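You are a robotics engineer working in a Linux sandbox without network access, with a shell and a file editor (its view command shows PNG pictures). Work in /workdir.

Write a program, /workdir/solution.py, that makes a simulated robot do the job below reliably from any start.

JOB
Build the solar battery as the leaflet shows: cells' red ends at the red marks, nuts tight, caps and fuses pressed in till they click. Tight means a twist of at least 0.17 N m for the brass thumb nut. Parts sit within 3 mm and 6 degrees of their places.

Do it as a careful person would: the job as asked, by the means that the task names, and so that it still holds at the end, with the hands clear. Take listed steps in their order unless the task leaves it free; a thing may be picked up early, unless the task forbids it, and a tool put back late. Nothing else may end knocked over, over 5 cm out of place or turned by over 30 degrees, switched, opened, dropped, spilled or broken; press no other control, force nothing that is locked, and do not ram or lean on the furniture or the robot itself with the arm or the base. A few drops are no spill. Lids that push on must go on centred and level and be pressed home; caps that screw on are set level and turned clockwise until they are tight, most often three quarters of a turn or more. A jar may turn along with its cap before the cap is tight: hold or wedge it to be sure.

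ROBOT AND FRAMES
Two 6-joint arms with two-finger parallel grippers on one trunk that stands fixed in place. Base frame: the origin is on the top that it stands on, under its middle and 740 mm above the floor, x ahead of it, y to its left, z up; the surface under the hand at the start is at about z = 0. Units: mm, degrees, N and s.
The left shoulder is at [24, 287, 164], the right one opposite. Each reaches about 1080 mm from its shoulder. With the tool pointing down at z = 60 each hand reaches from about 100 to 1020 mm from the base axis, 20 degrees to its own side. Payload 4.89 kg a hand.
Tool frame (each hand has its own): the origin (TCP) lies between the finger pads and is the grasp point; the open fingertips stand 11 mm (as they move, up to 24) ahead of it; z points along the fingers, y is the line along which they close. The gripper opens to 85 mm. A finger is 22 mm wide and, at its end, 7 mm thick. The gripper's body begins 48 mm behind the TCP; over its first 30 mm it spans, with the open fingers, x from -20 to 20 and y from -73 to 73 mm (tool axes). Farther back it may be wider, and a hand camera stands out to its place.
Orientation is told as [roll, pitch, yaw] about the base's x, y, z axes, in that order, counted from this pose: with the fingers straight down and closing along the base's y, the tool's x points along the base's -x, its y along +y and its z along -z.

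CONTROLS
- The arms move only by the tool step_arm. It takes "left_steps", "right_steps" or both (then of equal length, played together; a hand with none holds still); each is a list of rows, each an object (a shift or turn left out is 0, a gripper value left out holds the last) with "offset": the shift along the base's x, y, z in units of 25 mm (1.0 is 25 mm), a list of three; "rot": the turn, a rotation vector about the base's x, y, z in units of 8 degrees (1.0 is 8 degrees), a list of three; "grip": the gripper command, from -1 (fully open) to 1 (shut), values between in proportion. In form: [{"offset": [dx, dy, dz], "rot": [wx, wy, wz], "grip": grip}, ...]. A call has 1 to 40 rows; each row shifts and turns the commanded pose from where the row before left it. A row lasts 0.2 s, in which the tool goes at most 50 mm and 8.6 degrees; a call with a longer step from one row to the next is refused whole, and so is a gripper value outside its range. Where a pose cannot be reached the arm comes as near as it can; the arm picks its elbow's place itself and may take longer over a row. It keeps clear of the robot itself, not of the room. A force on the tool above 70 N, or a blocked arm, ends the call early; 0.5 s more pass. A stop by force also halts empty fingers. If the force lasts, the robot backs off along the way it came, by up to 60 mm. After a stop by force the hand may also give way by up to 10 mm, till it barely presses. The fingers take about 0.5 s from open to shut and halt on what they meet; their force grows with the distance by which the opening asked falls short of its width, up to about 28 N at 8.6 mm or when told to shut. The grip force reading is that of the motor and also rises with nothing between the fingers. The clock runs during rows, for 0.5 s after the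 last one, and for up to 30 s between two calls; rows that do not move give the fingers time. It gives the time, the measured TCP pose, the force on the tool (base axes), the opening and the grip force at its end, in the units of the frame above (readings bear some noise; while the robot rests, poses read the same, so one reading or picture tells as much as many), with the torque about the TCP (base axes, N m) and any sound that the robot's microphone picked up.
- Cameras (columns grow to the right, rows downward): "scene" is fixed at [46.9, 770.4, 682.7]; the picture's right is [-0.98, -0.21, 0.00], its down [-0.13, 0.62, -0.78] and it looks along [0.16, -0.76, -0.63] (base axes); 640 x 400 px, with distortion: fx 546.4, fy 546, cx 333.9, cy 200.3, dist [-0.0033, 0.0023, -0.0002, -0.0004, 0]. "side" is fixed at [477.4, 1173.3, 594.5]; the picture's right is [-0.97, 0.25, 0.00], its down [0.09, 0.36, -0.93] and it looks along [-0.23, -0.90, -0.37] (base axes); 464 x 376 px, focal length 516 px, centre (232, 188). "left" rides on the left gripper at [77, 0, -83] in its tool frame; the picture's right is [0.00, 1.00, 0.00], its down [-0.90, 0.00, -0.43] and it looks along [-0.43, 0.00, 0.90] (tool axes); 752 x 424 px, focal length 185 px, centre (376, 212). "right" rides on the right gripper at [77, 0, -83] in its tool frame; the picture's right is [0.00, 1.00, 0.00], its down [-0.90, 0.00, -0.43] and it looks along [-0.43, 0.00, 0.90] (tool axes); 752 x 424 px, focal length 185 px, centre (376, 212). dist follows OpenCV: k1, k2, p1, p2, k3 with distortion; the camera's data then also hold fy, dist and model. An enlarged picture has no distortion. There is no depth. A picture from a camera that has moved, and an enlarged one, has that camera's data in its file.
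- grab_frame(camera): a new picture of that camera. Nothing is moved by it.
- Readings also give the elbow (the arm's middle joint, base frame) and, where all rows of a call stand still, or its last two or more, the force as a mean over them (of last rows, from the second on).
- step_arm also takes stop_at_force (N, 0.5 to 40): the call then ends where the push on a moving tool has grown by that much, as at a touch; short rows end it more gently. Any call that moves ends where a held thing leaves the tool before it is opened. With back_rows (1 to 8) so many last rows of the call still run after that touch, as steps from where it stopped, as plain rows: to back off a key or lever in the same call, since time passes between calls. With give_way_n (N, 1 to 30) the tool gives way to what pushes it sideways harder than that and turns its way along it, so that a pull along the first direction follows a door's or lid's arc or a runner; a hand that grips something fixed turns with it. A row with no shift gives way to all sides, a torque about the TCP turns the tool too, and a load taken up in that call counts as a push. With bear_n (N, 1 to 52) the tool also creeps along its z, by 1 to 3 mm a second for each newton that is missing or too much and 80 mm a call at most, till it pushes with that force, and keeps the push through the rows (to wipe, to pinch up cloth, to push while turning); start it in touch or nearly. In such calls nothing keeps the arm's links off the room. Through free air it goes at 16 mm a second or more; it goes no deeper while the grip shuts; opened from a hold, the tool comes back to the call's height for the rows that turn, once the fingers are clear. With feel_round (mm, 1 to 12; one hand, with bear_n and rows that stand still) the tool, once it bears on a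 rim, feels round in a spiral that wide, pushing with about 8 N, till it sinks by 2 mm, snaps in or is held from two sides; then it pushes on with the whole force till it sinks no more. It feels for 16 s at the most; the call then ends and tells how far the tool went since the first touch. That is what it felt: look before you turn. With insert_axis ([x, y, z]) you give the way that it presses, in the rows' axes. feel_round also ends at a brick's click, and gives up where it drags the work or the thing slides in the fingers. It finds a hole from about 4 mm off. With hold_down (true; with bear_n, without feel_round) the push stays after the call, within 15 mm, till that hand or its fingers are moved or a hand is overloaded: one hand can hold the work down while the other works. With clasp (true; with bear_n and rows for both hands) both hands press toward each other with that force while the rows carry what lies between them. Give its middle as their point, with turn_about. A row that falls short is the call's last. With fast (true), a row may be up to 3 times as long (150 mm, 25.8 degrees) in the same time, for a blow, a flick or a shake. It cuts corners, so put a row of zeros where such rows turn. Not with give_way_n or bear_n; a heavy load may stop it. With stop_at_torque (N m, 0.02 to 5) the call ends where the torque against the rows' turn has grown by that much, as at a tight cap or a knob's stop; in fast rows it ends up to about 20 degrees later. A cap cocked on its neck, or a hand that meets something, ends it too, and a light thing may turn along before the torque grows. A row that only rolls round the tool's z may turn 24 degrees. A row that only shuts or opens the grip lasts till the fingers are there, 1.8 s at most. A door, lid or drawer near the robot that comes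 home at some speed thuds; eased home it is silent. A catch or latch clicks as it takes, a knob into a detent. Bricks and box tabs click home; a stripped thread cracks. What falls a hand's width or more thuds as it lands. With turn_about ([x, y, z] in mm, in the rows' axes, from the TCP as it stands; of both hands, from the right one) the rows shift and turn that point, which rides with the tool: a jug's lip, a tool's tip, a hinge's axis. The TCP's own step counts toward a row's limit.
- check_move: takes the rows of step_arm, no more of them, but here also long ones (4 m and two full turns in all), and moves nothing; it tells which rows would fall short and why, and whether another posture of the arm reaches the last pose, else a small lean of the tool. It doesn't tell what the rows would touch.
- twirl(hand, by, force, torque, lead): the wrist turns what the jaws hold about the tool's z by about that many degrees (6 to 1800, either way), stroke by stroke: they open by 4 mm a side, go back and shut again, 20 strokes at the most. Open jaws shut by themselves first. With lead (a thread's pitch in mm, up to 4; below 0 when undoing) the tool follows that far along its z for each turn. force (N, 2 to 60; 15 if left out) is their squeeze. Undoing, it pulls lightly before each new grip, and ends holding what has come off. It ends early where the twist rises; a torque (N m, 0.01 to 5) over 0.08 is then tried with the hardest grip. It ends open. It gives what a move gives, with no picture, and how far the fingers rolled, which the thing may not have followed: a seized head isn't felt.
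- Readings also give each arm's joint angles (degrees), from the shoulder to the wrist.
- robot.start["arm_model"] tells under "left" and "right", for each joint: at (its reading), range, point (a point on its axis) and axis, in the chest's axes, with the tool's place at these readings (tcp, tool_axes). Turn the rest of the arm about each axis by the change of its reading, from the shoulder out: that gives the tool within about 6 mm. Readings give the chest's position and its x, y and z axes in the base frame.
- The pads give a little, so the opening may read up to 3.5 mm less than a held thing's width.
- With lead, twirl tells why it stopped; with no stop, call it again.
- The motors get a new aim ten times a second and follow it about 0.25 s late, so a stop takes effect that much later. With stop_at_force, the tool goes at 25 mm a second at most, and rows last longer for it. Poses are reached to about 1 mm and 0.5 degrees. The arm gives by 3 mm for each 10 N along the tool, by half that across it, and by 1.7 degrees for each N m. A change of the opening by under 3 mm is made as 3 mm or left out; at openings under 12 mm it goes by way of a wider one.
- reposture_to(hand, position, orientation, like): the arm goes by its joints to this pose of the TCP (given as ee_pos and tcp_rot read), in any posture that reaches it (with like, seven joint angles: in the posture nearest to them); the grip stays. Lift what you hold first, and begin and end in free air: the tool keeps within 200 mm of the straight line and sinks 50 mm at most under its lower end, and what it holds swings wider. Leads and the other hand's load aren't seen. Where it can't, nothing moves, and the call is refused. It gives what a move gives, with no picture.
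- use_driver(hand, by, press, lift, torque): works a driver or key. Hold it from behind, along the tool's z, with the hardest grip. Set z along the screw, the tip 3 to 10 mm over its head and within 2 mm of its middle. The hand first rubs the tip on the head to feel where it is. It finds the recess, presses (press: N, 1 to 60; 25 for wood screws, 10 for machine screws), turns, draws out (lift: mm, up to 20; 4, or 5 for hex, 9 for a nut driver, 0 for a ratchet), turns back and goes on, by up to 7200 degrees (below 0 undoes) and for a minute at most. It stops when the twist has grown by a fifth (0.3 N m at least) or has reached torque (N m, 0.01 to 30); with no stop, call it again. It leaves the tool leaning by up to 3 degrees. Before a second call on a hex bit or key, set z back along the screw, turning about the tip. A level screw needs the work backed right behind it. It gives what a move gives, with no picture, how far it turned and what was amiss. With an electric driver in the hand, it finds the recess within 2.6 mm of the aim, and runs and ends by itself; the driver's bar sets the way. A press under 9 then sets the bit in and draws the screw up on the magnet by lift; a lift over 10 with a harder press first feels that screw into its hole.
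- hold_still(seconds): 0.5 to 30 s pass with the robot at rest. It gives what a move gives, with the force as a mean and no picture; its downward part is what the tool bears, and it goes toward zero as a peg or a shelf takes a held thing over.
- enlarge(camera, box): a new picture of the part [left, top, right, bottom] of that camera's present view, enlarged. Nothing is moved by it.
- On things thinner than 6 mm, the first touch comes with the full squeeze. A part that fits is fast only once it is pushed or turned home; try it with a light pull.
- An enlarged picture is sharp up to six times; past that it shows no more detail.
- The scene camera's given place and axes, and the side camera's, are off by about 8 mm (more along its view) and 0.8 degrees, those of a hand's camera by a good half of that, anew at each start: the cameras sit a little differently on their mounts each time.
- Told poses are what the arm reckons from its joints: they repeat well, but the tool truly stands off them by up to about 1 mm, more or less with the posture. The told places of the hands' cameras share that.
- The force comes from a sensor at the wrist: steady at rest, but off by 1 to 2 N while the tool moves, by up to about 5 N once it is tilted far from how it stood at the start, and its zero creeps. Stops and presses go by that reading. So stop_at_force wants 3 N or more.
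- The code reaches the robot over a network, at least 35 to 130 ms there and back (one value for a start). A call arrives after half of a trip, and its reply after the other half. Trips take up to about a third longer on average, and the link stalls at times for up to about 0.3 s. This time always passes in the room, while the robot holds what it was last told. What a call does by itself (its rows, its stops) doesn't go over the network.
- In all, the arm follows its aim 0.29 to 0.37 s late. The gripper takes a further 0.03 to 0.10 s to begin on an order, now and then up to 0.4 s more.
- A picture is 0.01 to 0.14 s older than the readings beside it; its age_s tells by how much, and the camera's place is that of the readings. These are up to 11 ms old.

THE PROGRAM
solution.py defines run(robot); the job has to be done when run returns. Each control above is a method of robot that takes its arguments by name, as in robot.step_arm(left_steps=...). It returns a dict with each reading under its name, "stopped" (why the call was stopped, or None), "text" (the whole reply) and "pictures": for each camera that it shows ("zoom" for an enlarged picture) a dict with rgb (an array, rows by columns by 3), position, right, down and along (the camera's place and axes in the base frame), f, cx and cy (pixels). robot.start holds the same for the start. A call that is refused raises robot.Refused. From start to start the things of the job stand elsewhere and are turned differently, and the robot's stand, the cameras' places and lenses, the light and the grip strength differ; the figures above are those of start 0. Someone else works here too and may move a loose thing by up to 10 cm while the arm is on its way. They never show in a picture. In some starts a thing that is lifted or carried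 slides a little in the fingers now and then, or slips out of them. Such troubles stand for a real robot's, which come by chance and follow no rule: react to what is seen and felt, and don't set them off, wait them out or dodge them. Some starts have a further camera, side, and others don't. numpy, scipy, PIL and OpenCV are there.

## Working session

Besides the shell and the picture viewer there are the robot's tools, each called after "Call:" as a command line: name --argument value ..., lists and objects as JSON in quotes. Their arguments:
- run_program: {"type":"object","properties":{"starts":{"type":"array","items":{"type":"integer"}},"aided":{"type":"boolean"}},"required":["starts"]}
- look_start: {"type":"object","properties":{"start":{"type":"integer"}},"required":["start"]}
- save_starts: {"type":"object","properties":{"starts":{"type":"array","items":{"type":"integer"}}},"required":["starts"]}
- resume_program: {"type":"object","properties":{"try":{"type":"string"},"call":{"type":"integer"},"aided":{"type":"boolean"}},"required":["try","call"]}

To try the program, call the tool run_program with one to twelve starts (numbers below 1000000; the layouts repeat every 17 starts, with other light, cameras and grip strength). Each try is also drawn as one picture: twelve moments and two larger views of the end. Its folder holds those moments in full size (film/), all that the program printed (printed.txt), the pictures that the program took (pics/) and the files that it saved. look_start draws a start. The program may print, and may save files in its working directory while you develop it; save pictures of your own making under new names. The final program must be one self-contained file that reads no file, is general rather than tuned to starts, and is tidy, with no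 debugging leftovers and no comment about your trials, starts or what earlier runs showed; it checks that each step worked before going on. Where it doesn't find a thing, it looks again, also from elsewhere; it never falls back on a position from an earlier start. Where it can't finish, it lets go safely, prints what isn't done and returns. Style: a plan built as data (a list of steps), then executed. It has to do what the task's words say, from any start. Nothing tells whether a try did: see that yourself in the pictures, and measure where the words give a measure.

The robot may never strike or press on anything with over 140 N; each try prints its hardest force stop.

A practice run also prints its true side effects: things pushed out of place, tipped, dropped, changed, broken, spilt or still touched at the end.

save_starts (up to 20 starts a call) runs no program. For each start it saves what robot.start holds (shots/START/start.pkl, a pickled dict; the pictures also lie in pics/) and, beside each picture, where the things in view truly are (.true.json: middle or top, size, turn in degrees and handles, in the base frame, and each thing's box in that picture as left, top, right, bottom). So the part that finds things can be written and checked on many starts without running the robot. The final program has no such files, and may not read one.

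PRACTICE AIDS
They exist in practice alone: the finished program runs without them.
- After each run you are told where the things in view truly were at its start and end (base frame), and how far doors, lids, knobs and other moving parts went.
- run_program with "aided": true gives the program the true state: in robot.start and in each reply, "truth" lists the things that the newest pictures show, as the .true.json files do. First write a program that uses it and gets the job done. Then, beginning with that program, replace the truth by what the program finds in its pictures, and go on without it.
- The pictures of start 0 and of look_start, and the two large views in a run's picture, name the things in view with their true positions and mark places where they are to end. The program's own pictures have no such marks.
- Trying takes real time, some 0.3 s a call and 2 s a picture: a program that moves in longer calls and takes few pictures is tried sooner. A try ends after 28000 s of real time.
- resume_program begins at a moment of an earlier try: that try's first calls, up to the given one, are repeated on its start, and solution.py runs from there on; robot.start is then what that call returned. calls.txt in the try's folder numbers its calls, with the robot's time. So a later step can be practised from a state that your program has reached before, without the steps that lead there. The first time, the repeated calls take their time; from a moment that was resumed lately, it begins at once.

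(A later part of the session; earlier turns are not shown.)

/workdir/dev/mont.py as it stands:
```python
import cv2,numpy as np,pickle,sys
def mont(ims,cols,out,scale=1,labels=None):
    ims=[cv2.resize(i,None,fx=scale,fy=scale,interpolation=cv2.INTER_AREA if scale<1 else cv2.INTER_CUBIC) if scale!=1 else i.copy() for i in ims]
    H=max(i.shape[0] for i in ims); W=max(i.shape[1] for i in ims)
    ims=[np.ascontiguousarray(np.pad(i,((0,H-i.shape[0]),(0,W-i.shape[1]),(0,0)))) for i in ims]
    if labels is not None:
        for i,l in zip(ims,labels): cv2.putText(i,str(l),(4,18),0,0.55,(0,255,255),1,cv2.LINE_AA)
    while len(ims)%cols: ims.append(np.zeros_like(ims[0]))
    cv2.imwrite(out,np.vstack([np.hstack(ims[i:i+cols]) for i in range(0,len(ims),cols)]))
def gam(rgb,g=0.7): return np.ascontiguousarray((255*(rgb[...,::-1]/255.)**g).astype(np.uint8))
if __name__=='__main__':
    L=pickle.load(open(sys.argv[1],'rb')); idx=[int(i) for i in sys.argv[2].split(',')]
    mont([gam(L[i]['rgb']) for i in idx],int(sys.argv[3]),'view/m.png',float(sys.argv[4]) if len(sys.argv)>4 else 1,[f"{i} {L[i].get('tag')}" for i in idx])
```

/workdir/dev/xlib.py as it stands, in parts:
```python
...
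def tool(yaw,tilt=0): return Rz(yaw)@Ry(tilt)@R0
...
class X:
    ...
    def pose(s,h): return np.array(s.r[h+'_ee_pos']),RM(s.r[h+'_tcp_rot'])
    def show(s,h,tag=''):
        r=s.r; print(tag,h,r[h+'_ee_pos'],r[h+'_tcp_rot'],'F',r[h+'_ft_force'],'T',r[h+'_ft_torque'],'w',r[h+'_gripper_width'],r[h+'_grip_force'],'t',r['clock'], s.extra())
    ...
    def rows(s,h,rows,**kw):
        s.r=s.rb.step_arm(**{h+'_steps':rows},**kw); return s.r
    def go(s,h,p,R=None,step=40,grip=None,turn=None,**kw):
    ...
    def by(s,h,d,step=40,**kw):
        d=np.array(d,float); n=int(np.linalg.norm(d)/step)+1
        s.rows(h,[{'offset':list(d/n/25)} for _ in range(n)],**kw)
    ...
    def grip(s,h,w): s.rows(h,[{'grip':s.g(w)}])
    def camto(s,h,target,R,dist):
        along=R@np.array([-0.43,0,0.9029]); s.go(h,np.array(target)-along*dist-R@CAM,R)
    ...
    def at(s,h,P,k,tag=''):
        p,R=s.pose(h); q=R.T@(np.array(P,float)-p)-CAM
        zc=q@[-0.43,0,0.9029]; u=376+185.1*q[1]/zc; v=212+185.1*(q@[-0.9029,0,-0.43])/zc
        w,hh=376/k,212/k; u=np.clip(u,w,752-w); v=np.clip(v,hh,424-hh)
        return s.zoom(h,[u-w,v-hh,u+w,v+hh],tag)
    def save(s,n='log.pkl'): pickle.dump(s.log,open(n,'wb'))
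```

View /workdir/view/m.png

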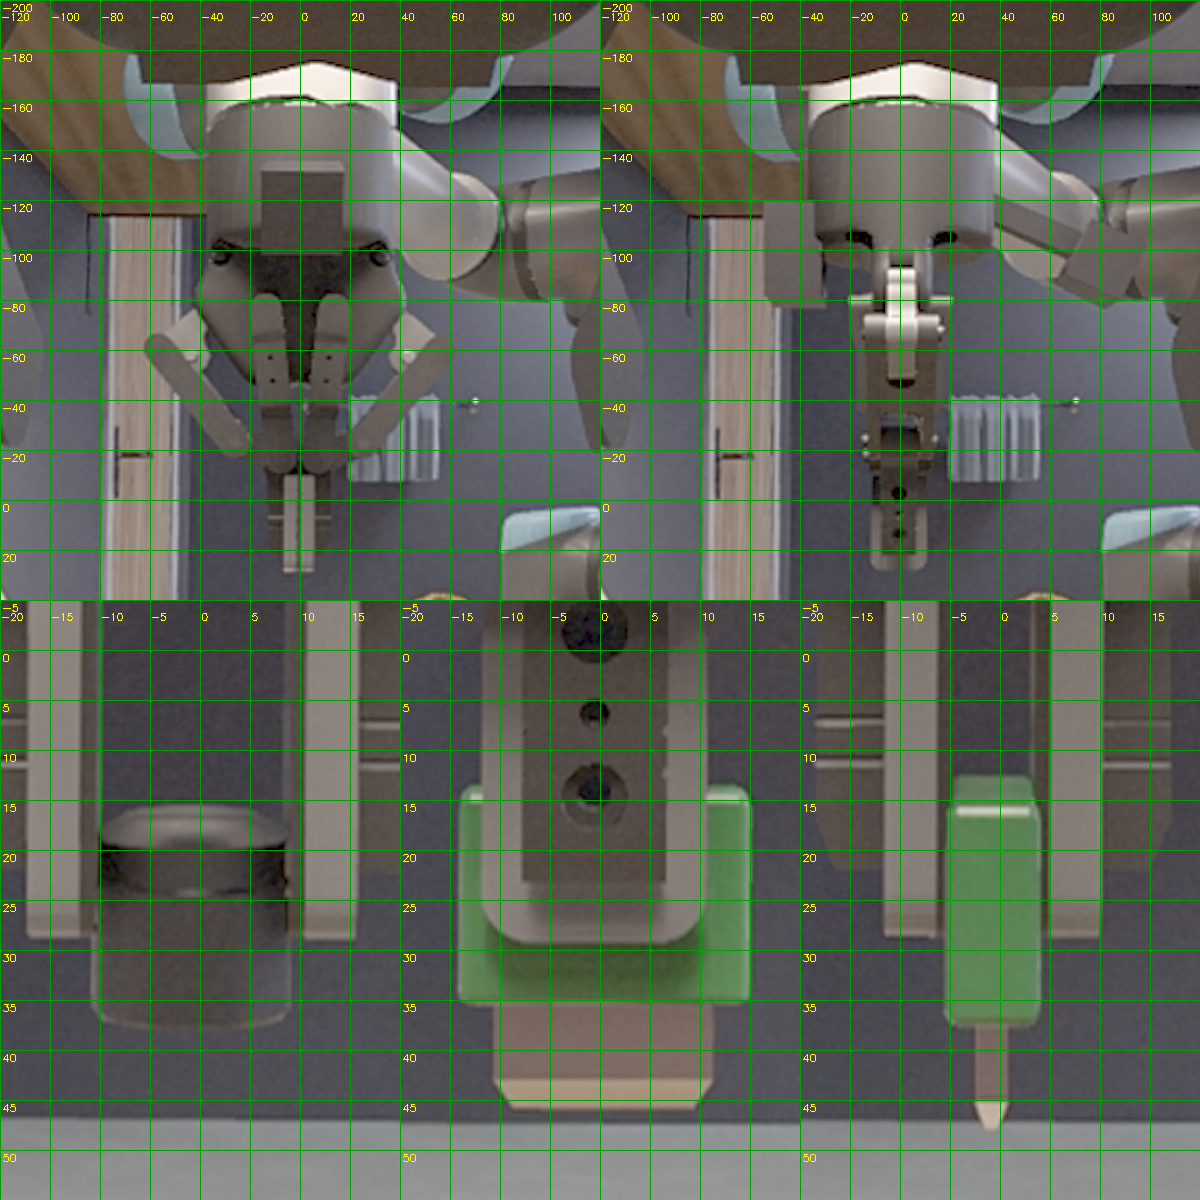

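Call:
resume_program --try "005_start12" --call 130

```text
start 12: the program ran to its end; ended at 424 s after 71 calls; force stops 0; side effects: none; picture: runs/007_start12/film.png
truly, at the start (base frame, mm): battery base middle [390.0, -60.0, 51.0], turned -90.0 degrees; blue battery cell middle [450.0, 325.0, 52.0], turned -90.0 degrees; blue battery cell middle [450.0, 245.0, 52.0], turned -90.0 degrees; blue battery cell middle [426.0, 165.0, 52.0], turned -146.0 degrees; red busbar middle [355.0, 203.0, 11.0], turned 96.0 degrees; orange busbar middle [325.0, 335.0, 11.0], turned 0.0 degrees; orange busbar middle [286.0, 30.0, 5.0], turned 69.0 degrees; black busbar middle [325.0, 275.0, 11.0], turned 0.0 degrees; white clamp bar middle [365.0, -315.0, 11.0], turned 0.0 degrees; clear terminal guard middle [365.0, -425.0, 41.0], turned 0.0 degrees; brass thumb nut middle [160.0, 325.0, 9.0], turned 151.0 degrees; brass thumb nut middle [237.0, 293.0, 15.0], turned -158.0 degrees; brass thumb nut middle [162.0, 243.0, 9.0], turned -19.0 degrees; brass thumb nut middle [164.0, 175.0, 9.0], turned 39.0 degrees; brass thumb nut middle [240.0, -260.0, 15.0], turned 90.0 degrees; brass thumb nut middle [292.0, -260.0, 15.0], turned 90.0 degrees
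truly, at the end (base frame, mm): battery base middle [390.0, -59.0, 51.0], turned -90.0 degrees; blue battery cell middle [391.0, -111.0, 55.0], turned -90.0 degrees; blue battery cell middle [390.0, -59.0, 55.0], turned 89.0 degrees; blue battery cell middle [391.0, -8.0, 55.0], turned -90.0 degrees; red busbar middle [372.0, 20.0, 95.0], turned 89.0 degrees; orange busbar middle [425.0, -34.0, 93.0], turned 89.0 degrees; orange busbar middle [358.0, -86.0, 93.0], turned 90.0 degrees; black busbar middle [424.0, -138.0, 93.0], turned 89.0 degrees; white clamp bar middle [391.0, -60.0, 89.0], turned 90.0 degrees; clear terminal guard middle [365.0, -425.0, 41.0], turned 0.0 degrees; brass thumb nut middle [160.0, 325.0, 9.0], turned 151.0 degrees; brass thumb nut middle [237.0, 295.0, 15.0], turned -158.0 degrees; brass thumb nut middle [162.0, 243.0, 9.0], turned -19.0 degrees; brass thumb nut middle [164.0, 175.0, 9.0], turned 39.0 degrees; brass thumb nut middle [240.0, -260.0, 15.0], turned 90.0 degrees; brass thumb nut middle [423.0, -60.0, 100.0], turned -95.0 degrees
left [425.8, -59.2, 132.5] [0.0, -0.1, 0.1] F [-0.6, -0.2, 0.4] T [0.01, -0.11, 0.03] w 23.9 28.2 t 234.5 ['stopped in row 5 (left hand): FORCE']
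feel left [424.2, -60.9, 127.6] [0.3, 0.1, -1.5] F [-1.5, 1.9, 7.3] T [-0.02, -0.09, 0.03] w 23.9 27.8 t 251.9 ['the left tool went since the first touch: [-1.4, -1.8, -4.9]']
twirl left [423.4, -60.1, 124.4] [-0.5, -0.1, 169.3] F [-0.7, -0.6, 0.1] T [0.11, -0.07, 0.03] w 35.9 0.0 t 317.3 ['fingers rolled: 1090.0', 'strokes: 7']
twirl left [422.6, -59.5, 122.0] [-0.1, 0.3, 169.9] F [-0.4, -0.3, -0.5] T [0.07, -0.05, 0.02] w 35.9 0.0 t 380.3 ['fingers rolled: 900.0', 'strokes: 6']
shut left [415.5, -96.4, 191.9] [-0.3, 0.2, 141.3] F [-0.8, 0.6, -1.1] T [-0.08, -0.11, 0.01] w 0.0 22.1 t 386.2 []
down left [414.3, -99.0, 166.8] [-0.9, 0.3, 141.0] F [-0.3, -0.3, -0.5] T [0.04, -0.04, 0.04] w 0.0 22.8 t 391.8 []
bear30 left [414.5, -99.2, 113.7] [-0.9, 0.5, 140.9] F [-4.7, 4.2, 15.0] T [-0.01, -0.15, 0.04] w 0.0 18.2 t 394.6 []
bear40 left [414.7, -99.2, 113.4] [-0.8, 1.1, 140.8] F [-10.3, 7.4, 38.3] T [-0.15, -0.18, -0.07] w 0.0 18.4 t 396.4 []
bear50 left [414.9, -99.4, 113.2] [-0.8, 1.3, 140.7] F [-12.0, 10.0, 49.4] T [-0.16, -0.15, -0.1] w 0.0 18.0 t 398.1 []
relax left [415.0, -99.5, 113.8] [-0.7, 0.8, 141.0] F [-6.8, 4.0, 23.2] T [-0.27, -0.19, -0.05] w 0.0 18.4 t 399.2 []
shut left [413.6, -107.6, 170.0] [-1.2, 0.3, 140.1] F [-1.6, 0.7, 0.2] T [-0.08, -0.2, 0.04] w 0.0 22.5 t 406.4 []
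down left [412.7, -109.5, 145.1] [-1.7, 0.4, 139.7] F [-0.6, 0.2, 0.6] T [-0.03, -0.08, 0.03] w 0.0 22.2 t 412.0 []
push left [412.8, -109.6, 142.0] [-1.7, 0.4, 139.7] F [-0.4, 0.2, 0.6] T [-0.03, -0.07, 0.03] w 0.0 22.6 t 413.0 []
push left [412.5, -109.8, 138.9] [-1.7, 0.4, 139.7] F [-0.4, -0.3, 0.7] T [0.06, -0.06, 0.06] w 0.0 21.6 t 414.1 []
push left [412.5, -109.6, 135.7] [-1.7, 0.4, 139.7] F [-0.9, -0.1, -1.1] T [0.02, -0.13, 0.03] w 0.0 22.6 t 415.1 []
push left [412.8, -109.4, 132.7] [-1.7, 0.4, 139.7] F [-0.7, 0.7, -0.4] T [-0.12, -0.11, 0.01] w 0.0 22.7 t 416.1 []
push left [412.8, -109.7, 129.6] [-1.7, 0.4, 139.7] F [-0.9, 0.6, 0.1] T [-0.08, -0.12, 0.03] w 0.0 22.9 t 417.0 []
push left [412.8, -109.7, 127.3] [-1.7, 0.4, 139.7] F [-1.1, 0.2, 0.1] T [-0.02, -0.16, 0.02] w 0.0 22.6 t 418.0 []
push left [412.7, -109.7, 123.9] [-1.7, 0.4, 139.7] F [-1.0, -0.1, 0.3] T [0.01, -0.14, 0.02] w 0.0 22.5 t 419.0 []
push left [412.6, -109.7, 123.4] [-1.8, 0.5, 139.7] F [-2.2, 1.4, 6.5] T [-0.03, -0.16, 0.03] w 0.0 22.6 t 419.9 []
```

```bash
cd /workdir; R=$(ls -d runs/* | tail -1); echo $R; head -14 $R/printed.txt | cut -c1-470
```

```text
runs/007_start12
shut left [257.6, -233.4, 141.9] [0.0, 0.1, 0.1] F [-0.8, 0.0, -0.1] T [0.0, -0.12, 0.02] w 0.0 22.0 t 206.4 []
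down left [424.3, -6.5, 123.7] [-0.1, -0.3, -0.4] F [0.3, 0.2, 1.4] T [-0.06, 0.01, 0.02] w 0.0 22.8 t 213.1 ['stopped in row 8 (left hand): FORCE']
twirl left [424.3, -6.4, 123.8] [-0.1, -0.3, -0.4] F [-0.6, 0.5, 1.1] T [-0.07, -0.08, 0.02] w 0.0 22.4 t 215.4 ['fingers rolled: 0.0', 'strokes: 0', 'stopped: the jaws are shut, and hold nothing']
twirl left [424.3, -6.4, 123.8] [-0.1, -0.3, -0.4] F [-0.2, 0.5, 0.5] T [-0.08, -0.02, 0.02] w 0.0 22.0 t 217.8 ['fingers rolled: 0.0', 'strokes: 0', 'stopped: the jaws are shut, and hold nothing']
twirl left [424.3, -6.4, 123.8] [-0.1, -0.3, -0.4] F [-0.3, 0.4, 0.8] T [-0.06, -0.03, 0.02] w 0.0 22.5 t 220.2 ['fingers rolled: 0.0', 'strokes: 0', 'stopped: the jaws are shut, and hold nothing']
shut left [293.3, -258.6, 38.3] [0.3, -0.2, 0.1] F [-0.7, 0.0, 0.4] T [0.02, -0.12, 0.02] w 23.9 27.9 t 227.7 []
down off left [425.8, -59.2, 132.5] [0.0, -0.1, 0.1] F [-0.6, -0.2, 0.4] T [0.01, -0.11, 0.03] w 23.9 28.2 t 234.5 ['stopped in row 5 (left hand): FORCE']
feel left [424.2, -60.9, 127.6] [0.3, 0.1, -1.5] F [-1.5, 1.9, 7.3] T [-0.02, -0.09, 0.03] w 23.9 27.8 t 251.9 ['the left tool went since the first touch: [-1.4, -1.8, -4.9]']
twirl left [423.4, -60.1, 124.4] [-0.5, -0.1, 169.3] F [-0.7, -0.6, 0.1] T [0.11, -0.07, 0.03] w 35.9 0.0 t 317.3 ['fingers rolled: 1090.0', 'strokes: 7']
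twirl left [422.6, -59.5, 122.0] [-0.1, 0.3, 169.9] F [-0.4, -0.3, -0.5] T [0.07, -0.05, 0.02] w 35.9 0.0 t 380.3 ['fingers rolled: 900.0', 'strokes: 6']
shut left [415.5, -96.4, 191.9] [-0.3, 0.2, 141.3] F [-0.8, 0.6, -1.1] T [-0.08, -0.11, 0.01] w 0.0 22.1 t 386.2 []
down left [414.3, -99.0, 166.8] [-0.9, 0.3, 141.0] F [-0.3, -0.3, -0.5] T [0.04, -0.04, 0.04] w 0.0 22.8 t 391.8 []
bear30 left [414.5, -99.2, 113.7] [-0.9, 0.5, 140.9] F [-4.7, 4.2, 15.0] T [-0.01, -0.15, 0.04] w 0.0 18.2 t 394.6 []
bear40 left [414.7, -99.2, 113.4] [-0.8, 1.1, 140.8] F [-10.3, 7.4, 38.3] T [-0.15, -0.18, -0.07] w 0.0 18.4 t 396.4 []
```

```bash
cd /workdir
cat > dev/e4.py <<'EOF'
def run(robot):
    x=X(robot); h='left'; O=np.array([1.0,1.25,-1]); x.r=robot.hold_still(seconds=.5)
    def W(bx,by,z): return np.array([390+by,-59.5-bx,z])+O
    def unwind():
        q=x.r[h+'_joint angles']; x.go(h,x.pose(h)[0],turn=q[0]-q[6])
    x.go('right',[380,-470,330],tool(90,-55))
    def side(tag):
        x.go(h,[380,-260,290],tool(0)); x.at('right',[380,-260,265],6,tag+' side'); x.at(h,[380,-260,270],5,tag+' own')
        x.go(h,[380,-260,290],tool(90)); x.at('right',[380,-260,265],6,tag+' side')
    def pick(p,R,w,hi=200):
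        x.go(h,[p[0],p[1],hi],R,grip=w); x.go(h,[p[0],p[1],p[2]+15],R); x.go(h,p,R,step=8); x.grip(h,0); x.show(h,'shut'); x.go(h,[p[0],p[1],hi],R)
    def hover(p,R,tag,hi=200):
        x.go(h,[p[0],p[1],hi],R); x.go(h,p,R); x.at(h,np.array(p)-[0,0,25],3,tag+' hover')
    def tw(**k): x.r=robot.twirl(hand=h,**k); x.show(h,'twirl')
    def bear(n,tag,k=5,**kw): x.rows(h,[{}]*k,bear_n=n,**kw); x.show(h,tag)
    x.go('right',[300,-750,350],tool(0))
    r=robot.check_move(left_steps=[{'offset':[0,-8,0]},{'offset':[-5,0,0]},{'offset':[0,0,-6]},{'rot':[0,0,20]}]); print({k:v for k,v in r.items() if k!='text'},r['text'])
    r=robot.check_move(left_steps=[{'offset':[0,-2,0]}]); print(r)
    pick(np.array([292,-260,40])+O,tool(0),40)
    x.go(h,[380,-150,290]); x.go('right',[380,-470,330],tool(90,-55)); side('nut'); hover(W(0,33,140),tool(0),'nut'); x.go('right',[300,-750,350],tool(0))
    x.by(h,[0,0,-25],step=3,stop_at_force=5); x.show(h,'down')
    for i in range(4):
        tw(by=1800,force=25,torque=0.25,lead=1.0); x.at(h,W(0,33,100),4,'twirled')
        if x.r['stopped']: print(x.r['text']); break
    x.by(h,[0,0,70]); unwind()
    pick(np.array([396,-260,40])+O,tool(0),36); hover(W(104,33,140),tool(0),'cap')
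    x.by(h,[0,0,-25],step=3,stop_at_force=5); x.show(h,'down')
    bear(30,'bear30',10); bear(40,'bear40'); bear(50,'bear50'); x.at(h,W(104,33,100),4,'cap in')
    x.by(h,[0,0,14]); x.show(h,'relax');x.grip(h,30); x.by(h,[0,0,70])
    pick(np.array([448,-260,51])+O,tool(90),24); hover(W(-109,36,140),tool(90),'fuse')
    x.by(h,[0,0,-25],step=3,stop_at_force=8); x.show(h,'down')
    for i in range(7): x.by(h,[0,0,-3]); x.show(h,'push')
    x.by(h,[0,0,10]); x.grip(h,20); x.by(h,[0,0,70])
    x.camto(h,W(0,0,80),tool(0,0),220); x.at(h,W(0,0,80),1.7,'all in')
    for yaw,tilt in((0,10),(-70,-15),(-70,20)):
        x.camto(h,[365,-425,70],tool(yaw,tilt),230); x.show(h); x.at(h,[365,-425,50],2,'guard'); x.at(h,[365,-425,70],6,'handle')
    x.go(h,[366,-400,220],tool(0))
    pick(np.array([365,-425,86])+O,tool(0),40,240); x.at(h,[365,-425,200],1,'guard held')
    x.go(h,W(0,0,240),tool(90)); x.go('right',[390,-400,150],tool(90,-55)); x.at('right',W(130,0,170),2.5,'guard side');x.go(h,W(0,0,170)); x.at(h,W(0,0,100),1,'guard hover'); x.at('right',W(130,0,100),2.5,'guard side')
    x.by(h,[0,0,-30],step=3,stop_at_force=6); x.show(h,'down'); x.at('right',W(130,0,100),2.5,'guard side'); x.grip(h,30); x.by(h,[0,0,70]); x.at('right',W(130,0,100),2.5,'guard side')
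    x.save()
EOF
cat dev/xlib.py dev/e4.py > solution.py
```

```text
(no output)
```

Call:
resume_program --try "005_start12" --call 130

```text
start 12: the program ran to its end; ended at 339 s after 90 calls; force stops 0; side effects: none; picture: runs/008_start12/film.png
truly, at the start (base frame, mm): battery base middle [390.0, -60.0, 51.0], turned -90.0 degrees; blue battery cell middle [450.0, 325.0, 52.0], turned -90.0 degrees; blue battery cell middle [450.0, 245.0, 52.0], turned -90.0 degrees; blue battery cell middle [426.0, 165.0, 52.0], turned -146.0 degrees; red busbar middle [355.0, 203.0, 11.0], turned 96.0 degrees; orange busbar middle [325.0, 335.0, 11.0], turned 0.0 degrees; orange busbar middle [286.0, 30.0, 5.0], turned 69.0 degrees; black busbar middle [325.0, 275.0, 11.0], turned 0.0 degrees; white clamp bar middle [365.0, -315.0, 11.0], turned 0.0 degrees; clear terminal guard middle [365.0, -425.0, 41.0], turned 0.0 degrees; brass thumb nut middle [160.0, 325.0, 9.0], turned 151.0 degrees; brass thumb nut middle [237.0, 293.0, 15.0], turned -158.0 degrees; brass thumb nut middle [162.0, 243.0, 9.0], turned -19.0 degrees; brass thumb nut middle [164.0, 175.0, 9.0], turned 39.0 degrees; brass thumb nut middle [240.0, -260.0, 15.0], turned 90.0 degrees; brass thumb nut middle [292.0, -260.0, 15.0], turned 90.0 degrees
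truly, at the end (base frame, mm): battery base middle [390.0, -59.0, 51.0], turned -90.0 degrees; blue battery cell middle [390.0, -111.0, 55.0], turned -90.0 degrees; blue battery cell middle [390.0, -60.0, 55.0], turned 89.0 degrees; blue battery cell middle [391.0, -8.0, 55.0], turned -90.0 degrees; red busbar middle [372.0, 20.0, 95.0], turned 89.0 degrees; orange busbar middle [424.0, -33.0, 93.0], turned 89.0 degrees; orange busbar middle [358.0, -85.0, 93.0], turned 91.0 degrees; black busbar middle [424.0, -138.0, 93.0], turned 89.0 degrees; white clamp bar middle [391.0, -59.0, 89.0], turned 90.0 degrees; clear terminal guard middle [391.0, -59.0, 107.0], turned 90.0 degrees; brass thumb nut middle [160.0, 325.0, 9.0], turned 151.0 degrees; brass thumb nut middle [237.0, 295.0, 15.0], turned -158.0 degrees; brass thumb nut middle [162.0, 243.0, 9.0], turned -19.0 degrees; brass thumb nut middle [164.0, 175.0, 9.0], turned 39.0 degrees; brass thumb nut middle [240.0, -260.0, 15.0], turned 90.0 degrees; brass thumb nut middle [528.0, -87.0, 14.0], turned -124.0 degrees
 0.02] w 20.0 27.7 t 269.7 ['stopped in row 8 (left hand): FORCE']
bear30 left [424.5, -163.3, 121.9] [0.0, 0.0, 0.0] F [-4.3, 2.4, 30.0] T [0.12, -0.02, 0.02] w 20.0 28.0 t 272.4 []
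bear40 left [424.5, -163.4, 121.7] [0.2, 0.0, 0.0] F [-5.5, 3.9, 39.9] T [0.34, 0.09, 0.02] w 20.0 27.5 t 274.2 []
bear50 left [424.5, -163.6, 121.6] [0.4, -0.1, 0.0] F [-7.3, 5.7, 50.1] T [0.54, 0.16, 0.05] w 20.0 27.7 t 276.0 []
relax left [424.4, -163.5, 121.8] [0.4, -0.3, 0.0] F [-2.2, -0.1, 20.6] T [0.18, 0.03, 0.01] w 20.0 27.5 t 277.1 []
shut left [449.5, -258.5, 50.7] [0.1, 0.4, 90.2] F [-0.9, 0.3, -0.4] T [-0.05, -0.13, 0.04] w 8.8 28.3 t 286.9 []
down left [426.6, 50.2, 122.5] [-0.2, -0.2, 90.1] F [-1.1, -0.2, -4.8] T [-0.03, -0.23, 0.03] w 8.8 27.7 t 294.4 ['stopped in row 8 (left hand): FORCE']
push left [426.9, 50.6, 123.3] [-0.1, 0.0, 90.1] F [-3.1, 0.5, 3.8] T [0.06, -0.11, 0.03] w 8.8 28.1 t 295.4 []
push left [426.6, 50.4, 122.4] [-0.1, 0.0, 90.1] F [-4.0, 1.2, 9.1] T [0.02, -0.02, 0.04] w 8.8 27.8 t 296.4 []
push left [426.8, 50.3, 121.6] [0.0, 0.2, 90.1] F [-5.9, 0.0, 14.5] T [-0.08, 0.03, 0.04] w 8.8 28.0 t 297.3 []
push left [426.7, 50.1, 118.0] [-0.1, 0.1, 90.1] F [-5.1, 0.0, 12.9] T [0.05, -0.01, 0.04] w 8.8 27.7 t 298.3 ['heard: snap']
push left [426.8, 50.0, 116.9] [0.0, 0.3, 90.1] F [-6.7, -0.4, 16.8] T [0.01, 0.09, 0.03] w 8.8 27.9 t 299.3 []
push left [426.9, 50.0, 116.8] [-0.1, 0.3, 90.0] F [-8.3, 1.0, 24.7] T [0.02, 0.19, 0.03] w 8.8 27.8 t 300.2 []
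push left [426.9, 50.0, 116.8] [-0.1, 0.3, 90.0] F [-10.3, 2.5, 32.0] T [0.02, 0.19, 0.03] w 8.8 28.2 t 301.2 []
 left [364.9, -389.0, 196.8] [-0.3, 9.0, 0.0] F [-1.1, 1.3, -0.6] T [-0.17, -0.14, 0.05] w 20.0 0.1 t 311.1 ['left hand out of reach, approached as far as the arm can: row 10 (row 10: joint 3 at its end (1 is at the shoulder); short by 36.0 mm and 1.0 degrees)']
 left [347.0, -375.2, 184.3] [0.1, -14.8, -70.2] F [0.0, 1.1, -0.8] T [-0.18, -0.03, -0.01] w 20.0 0.0 t 314.1 []
 left [358.6, -406.8, 188.7] [-0.1, 0.7, -70.0] F [-0.3, 0.4, -0.5] T [-0.02, -0.01, 0.04] w 20.0 0.1 t 316.1 ['left hand out of reach, approached as far as the arm can: row 3 (row 3: joint 3 at its end (1 is at the shoulder); short by 12.0 mm and 5.0 degrees)']
shut left [366.0, -423.8, 84.9] [0.1, -0.1, 0.3] F [0.1, 1.7, 0.1] T [-0.18, 0.06, 0.03] w 16.1 27.8 t 324.6 []
down left [390.9, -58.3, 151.6] [0.1, 1.3, 89.6] F [-0.4, -0.1, -0.9] T [-0.26, -0.1, 0.03] w 16.1 28.2 t 336.6 ['stopped in row 9 (left hand): FORCE']
```

```bash
cd /workdir; R=$(ls -d runs/* | tail -1); echo $R; head -36 $R/printed.txt | grep -v '^right\|^chest\|^left_'| cut -c1-670; python3 -c "
import pickle
L=pickle.load(open('$R/log.pkl','rb')); print([(i,z['tag']) for i,z in enumerate(L)])"
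```

```text
runs/008_start12
{'stopped': None, 'left hand would fall short': 'row 2, 3, 4 (row 2: the arm would meet the other arm; short by 38.0 mm and 0.0 degrees; no clear posture reaches the last pose from here; it does with the tool turned by [-5.0, -14.0, 0.0] degrees about the base axes)', 'pictures': {}} left hand would fall short: row 2, 3, 4 (row 2: the arm would meet the other arm; short by 38.0 mm and 0.0 degrees; no clear posture reaches the last pose from here; it does with the tool turned by [-5.0, -14.0, 0.0] degrees about the base axes)
{'stopped': None, 'text': 'every row is in reach', 'every row is in reach': '', 'pictures': {}}
shut left [293.5, -258.2, 38.8] [0.0, 0.0, 0.3] F [-0.9, 0.2, 0.3] T [-0.01, -0.11, 0.03] w 23.9 27.5 t 212.1 []
down left [423.8, -58.2, 132.7] [0.2, 0.1, -0.2] F [0.1, 0.8, 0.8] T [-0.09, 0.02, 0.04] w 23.9 27.3 t 233.4 ['stopped in row 5 (left hand): FORCE']
twirl left [423.6, -58.8, 129.7] [0.1, 0.1, -10.0] F [-0.6, -0.2, 0.1] T [0.02, -0.07, 0.01] w 0.0 22.4 t 254.8 ['heard: thud', 'fingers rolled: 190.0', 'strokes: 2', 'stopped: the grip shut on nothing']
clock: 254.8
heard: thud
fingers rolled: 190.0
strokes: 2
stopped: the grip shut on nothing
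shut left [396.6, -258.6, 39.1] [0.1, -0.3, 0.4] F [-1.2, 0.9, 1.4] T [-0.14, -0.2, 0.02] w 20.0 27.8 t 263.2 []
down left [423.8, -163.2, 125.2] [0.2, 0.3, 0.0] F [-0.3, 0.3, 1.4] T [-0.15, -0.06, 0.02] w 20.0 27.7 t 269.7 ['stopped in row 8 (left hand): FORCE']
bear30 left [424.5, -163.3, 121.9] [0.0, 0.0, 0.0] F [-4.3, 2.4, 30.0] T [0.12, -0.02, 0.02] w 20.0 28.0 t 272.4 []
bear40 left [424.5, -163.4, 121.7] [0.2, 0.0, 0.0] F [-5.5, 3.9, 39.9] T [0.34, 0.09, 0.02] w 20.0 27.5 t 274.2 []
bear50 left [424.5, -163.6, 121.6] [0.4, -0.1, 0.0] F [-7.3, 5.7, 50.1] T [0.54, 0.16, 0.05] w 20.0 27.7 t 276.0 []
relax left [424.4, -163.5, 121.8] [0.4, -0.3, 0.0] F [-2.2, -0.1, 20.6] T [0.18, 0.03, 0.01] w 20.0 27.5 t 277.1 []
[(0, 'nut side'), (1, 'nut own'), (2, 'nut side'), (3, 'nut hover'), (4, 'twirled'), (5, 'cap hover'), (6, 'cap in'), (7, 'fuse hover'), (8, 'all in'), (9, 'guard'), (10, 'handle'), (11, 'guard'), (12, 'handle'), (13, 'guard'), (14, 'handle'), (15, 'guard held'), (16, 'guard side'), (17, 'guard hover'), (18, 'guard side'), (19, 'guard side'), (20, 'guard side')]
```

```bash
cd /workdir; python3 dev/mont.py runs/008_start12/log.pkl 2,1,5,6,9,14,16,18,20,17 3 0.8
```

```text
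(no output)
```

View /workdir/view/m.png

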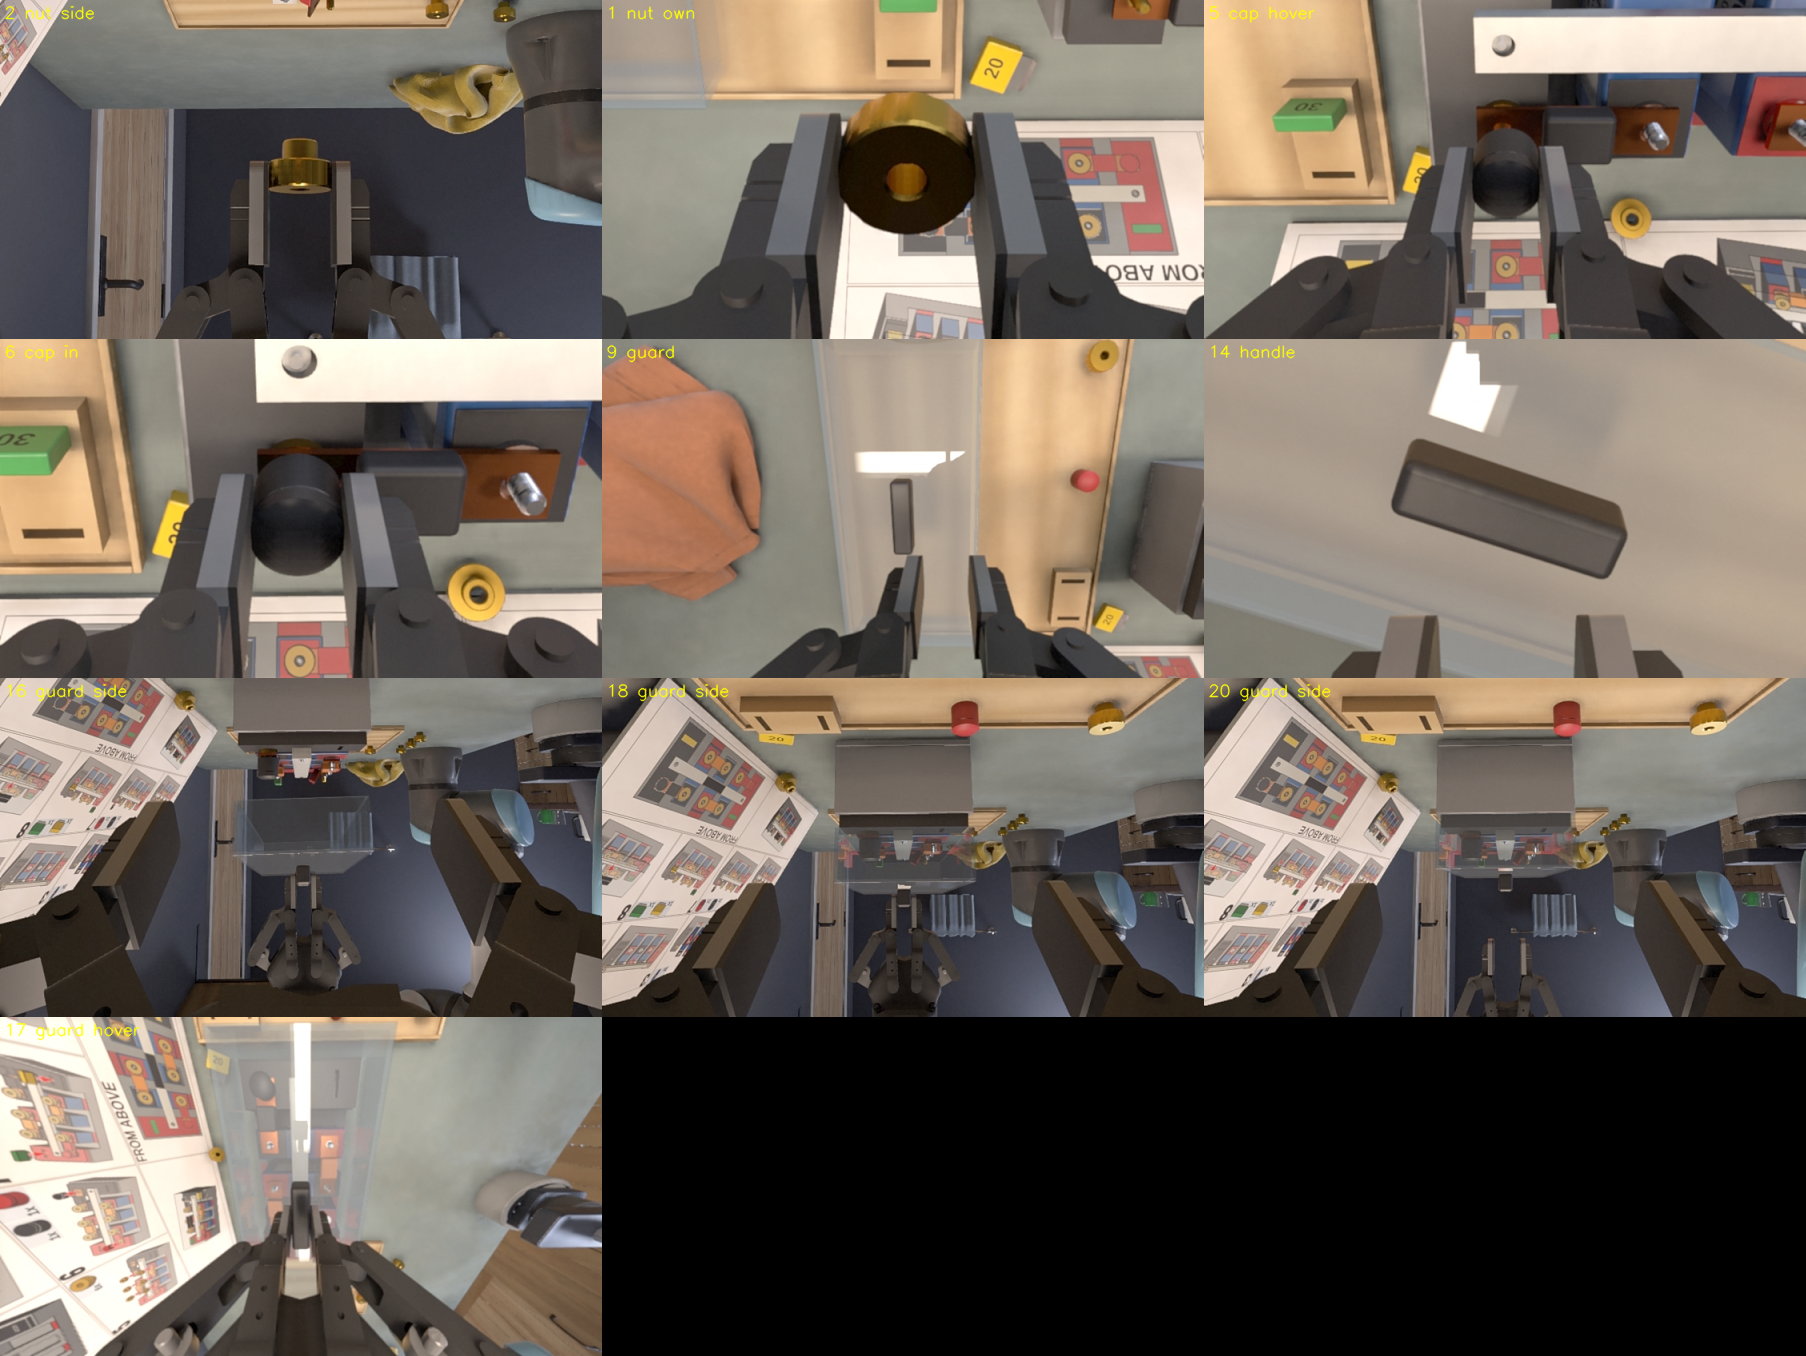

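```bash
cd /workdir
python3 - <<'EOF'
import cv2,glob,numpy as np
fs=sorted(glob.glob('runs/008_start12/film/*')); print(fs)
im=cv2.imread('runs/008_start12/film.png'); print(im.shape)
cv2.imwrite('view/m.png',cv2.resize(im,None,fx=1400/im.shape[1],fy=1400/im.shape[1],interpolation=cv2.INTER_AREA))
EOF
```

```text
['runs/008_start12/film/00_198s.png', 'runs/008_start12/film/01_210s.png', 'runs/008_start12/film/02_224s.png', 'runs/008_start12/film/03_224s.png', 'runs/008_start12/film/04_255s.png', 'runs/008_start12/film/05_270s.png', 'runs/008_start12/film/06_285s.png', 'runs/008_start12/film/07_300s.png', 'runs/008_start12/film/08_316s.png', 'runs/008_start12/film/09_316s.png', 'runs/008_start12/film/10_334s.png', 'runs/008_start12/film/11_339s.png']
(1000, 1280, 3)
```

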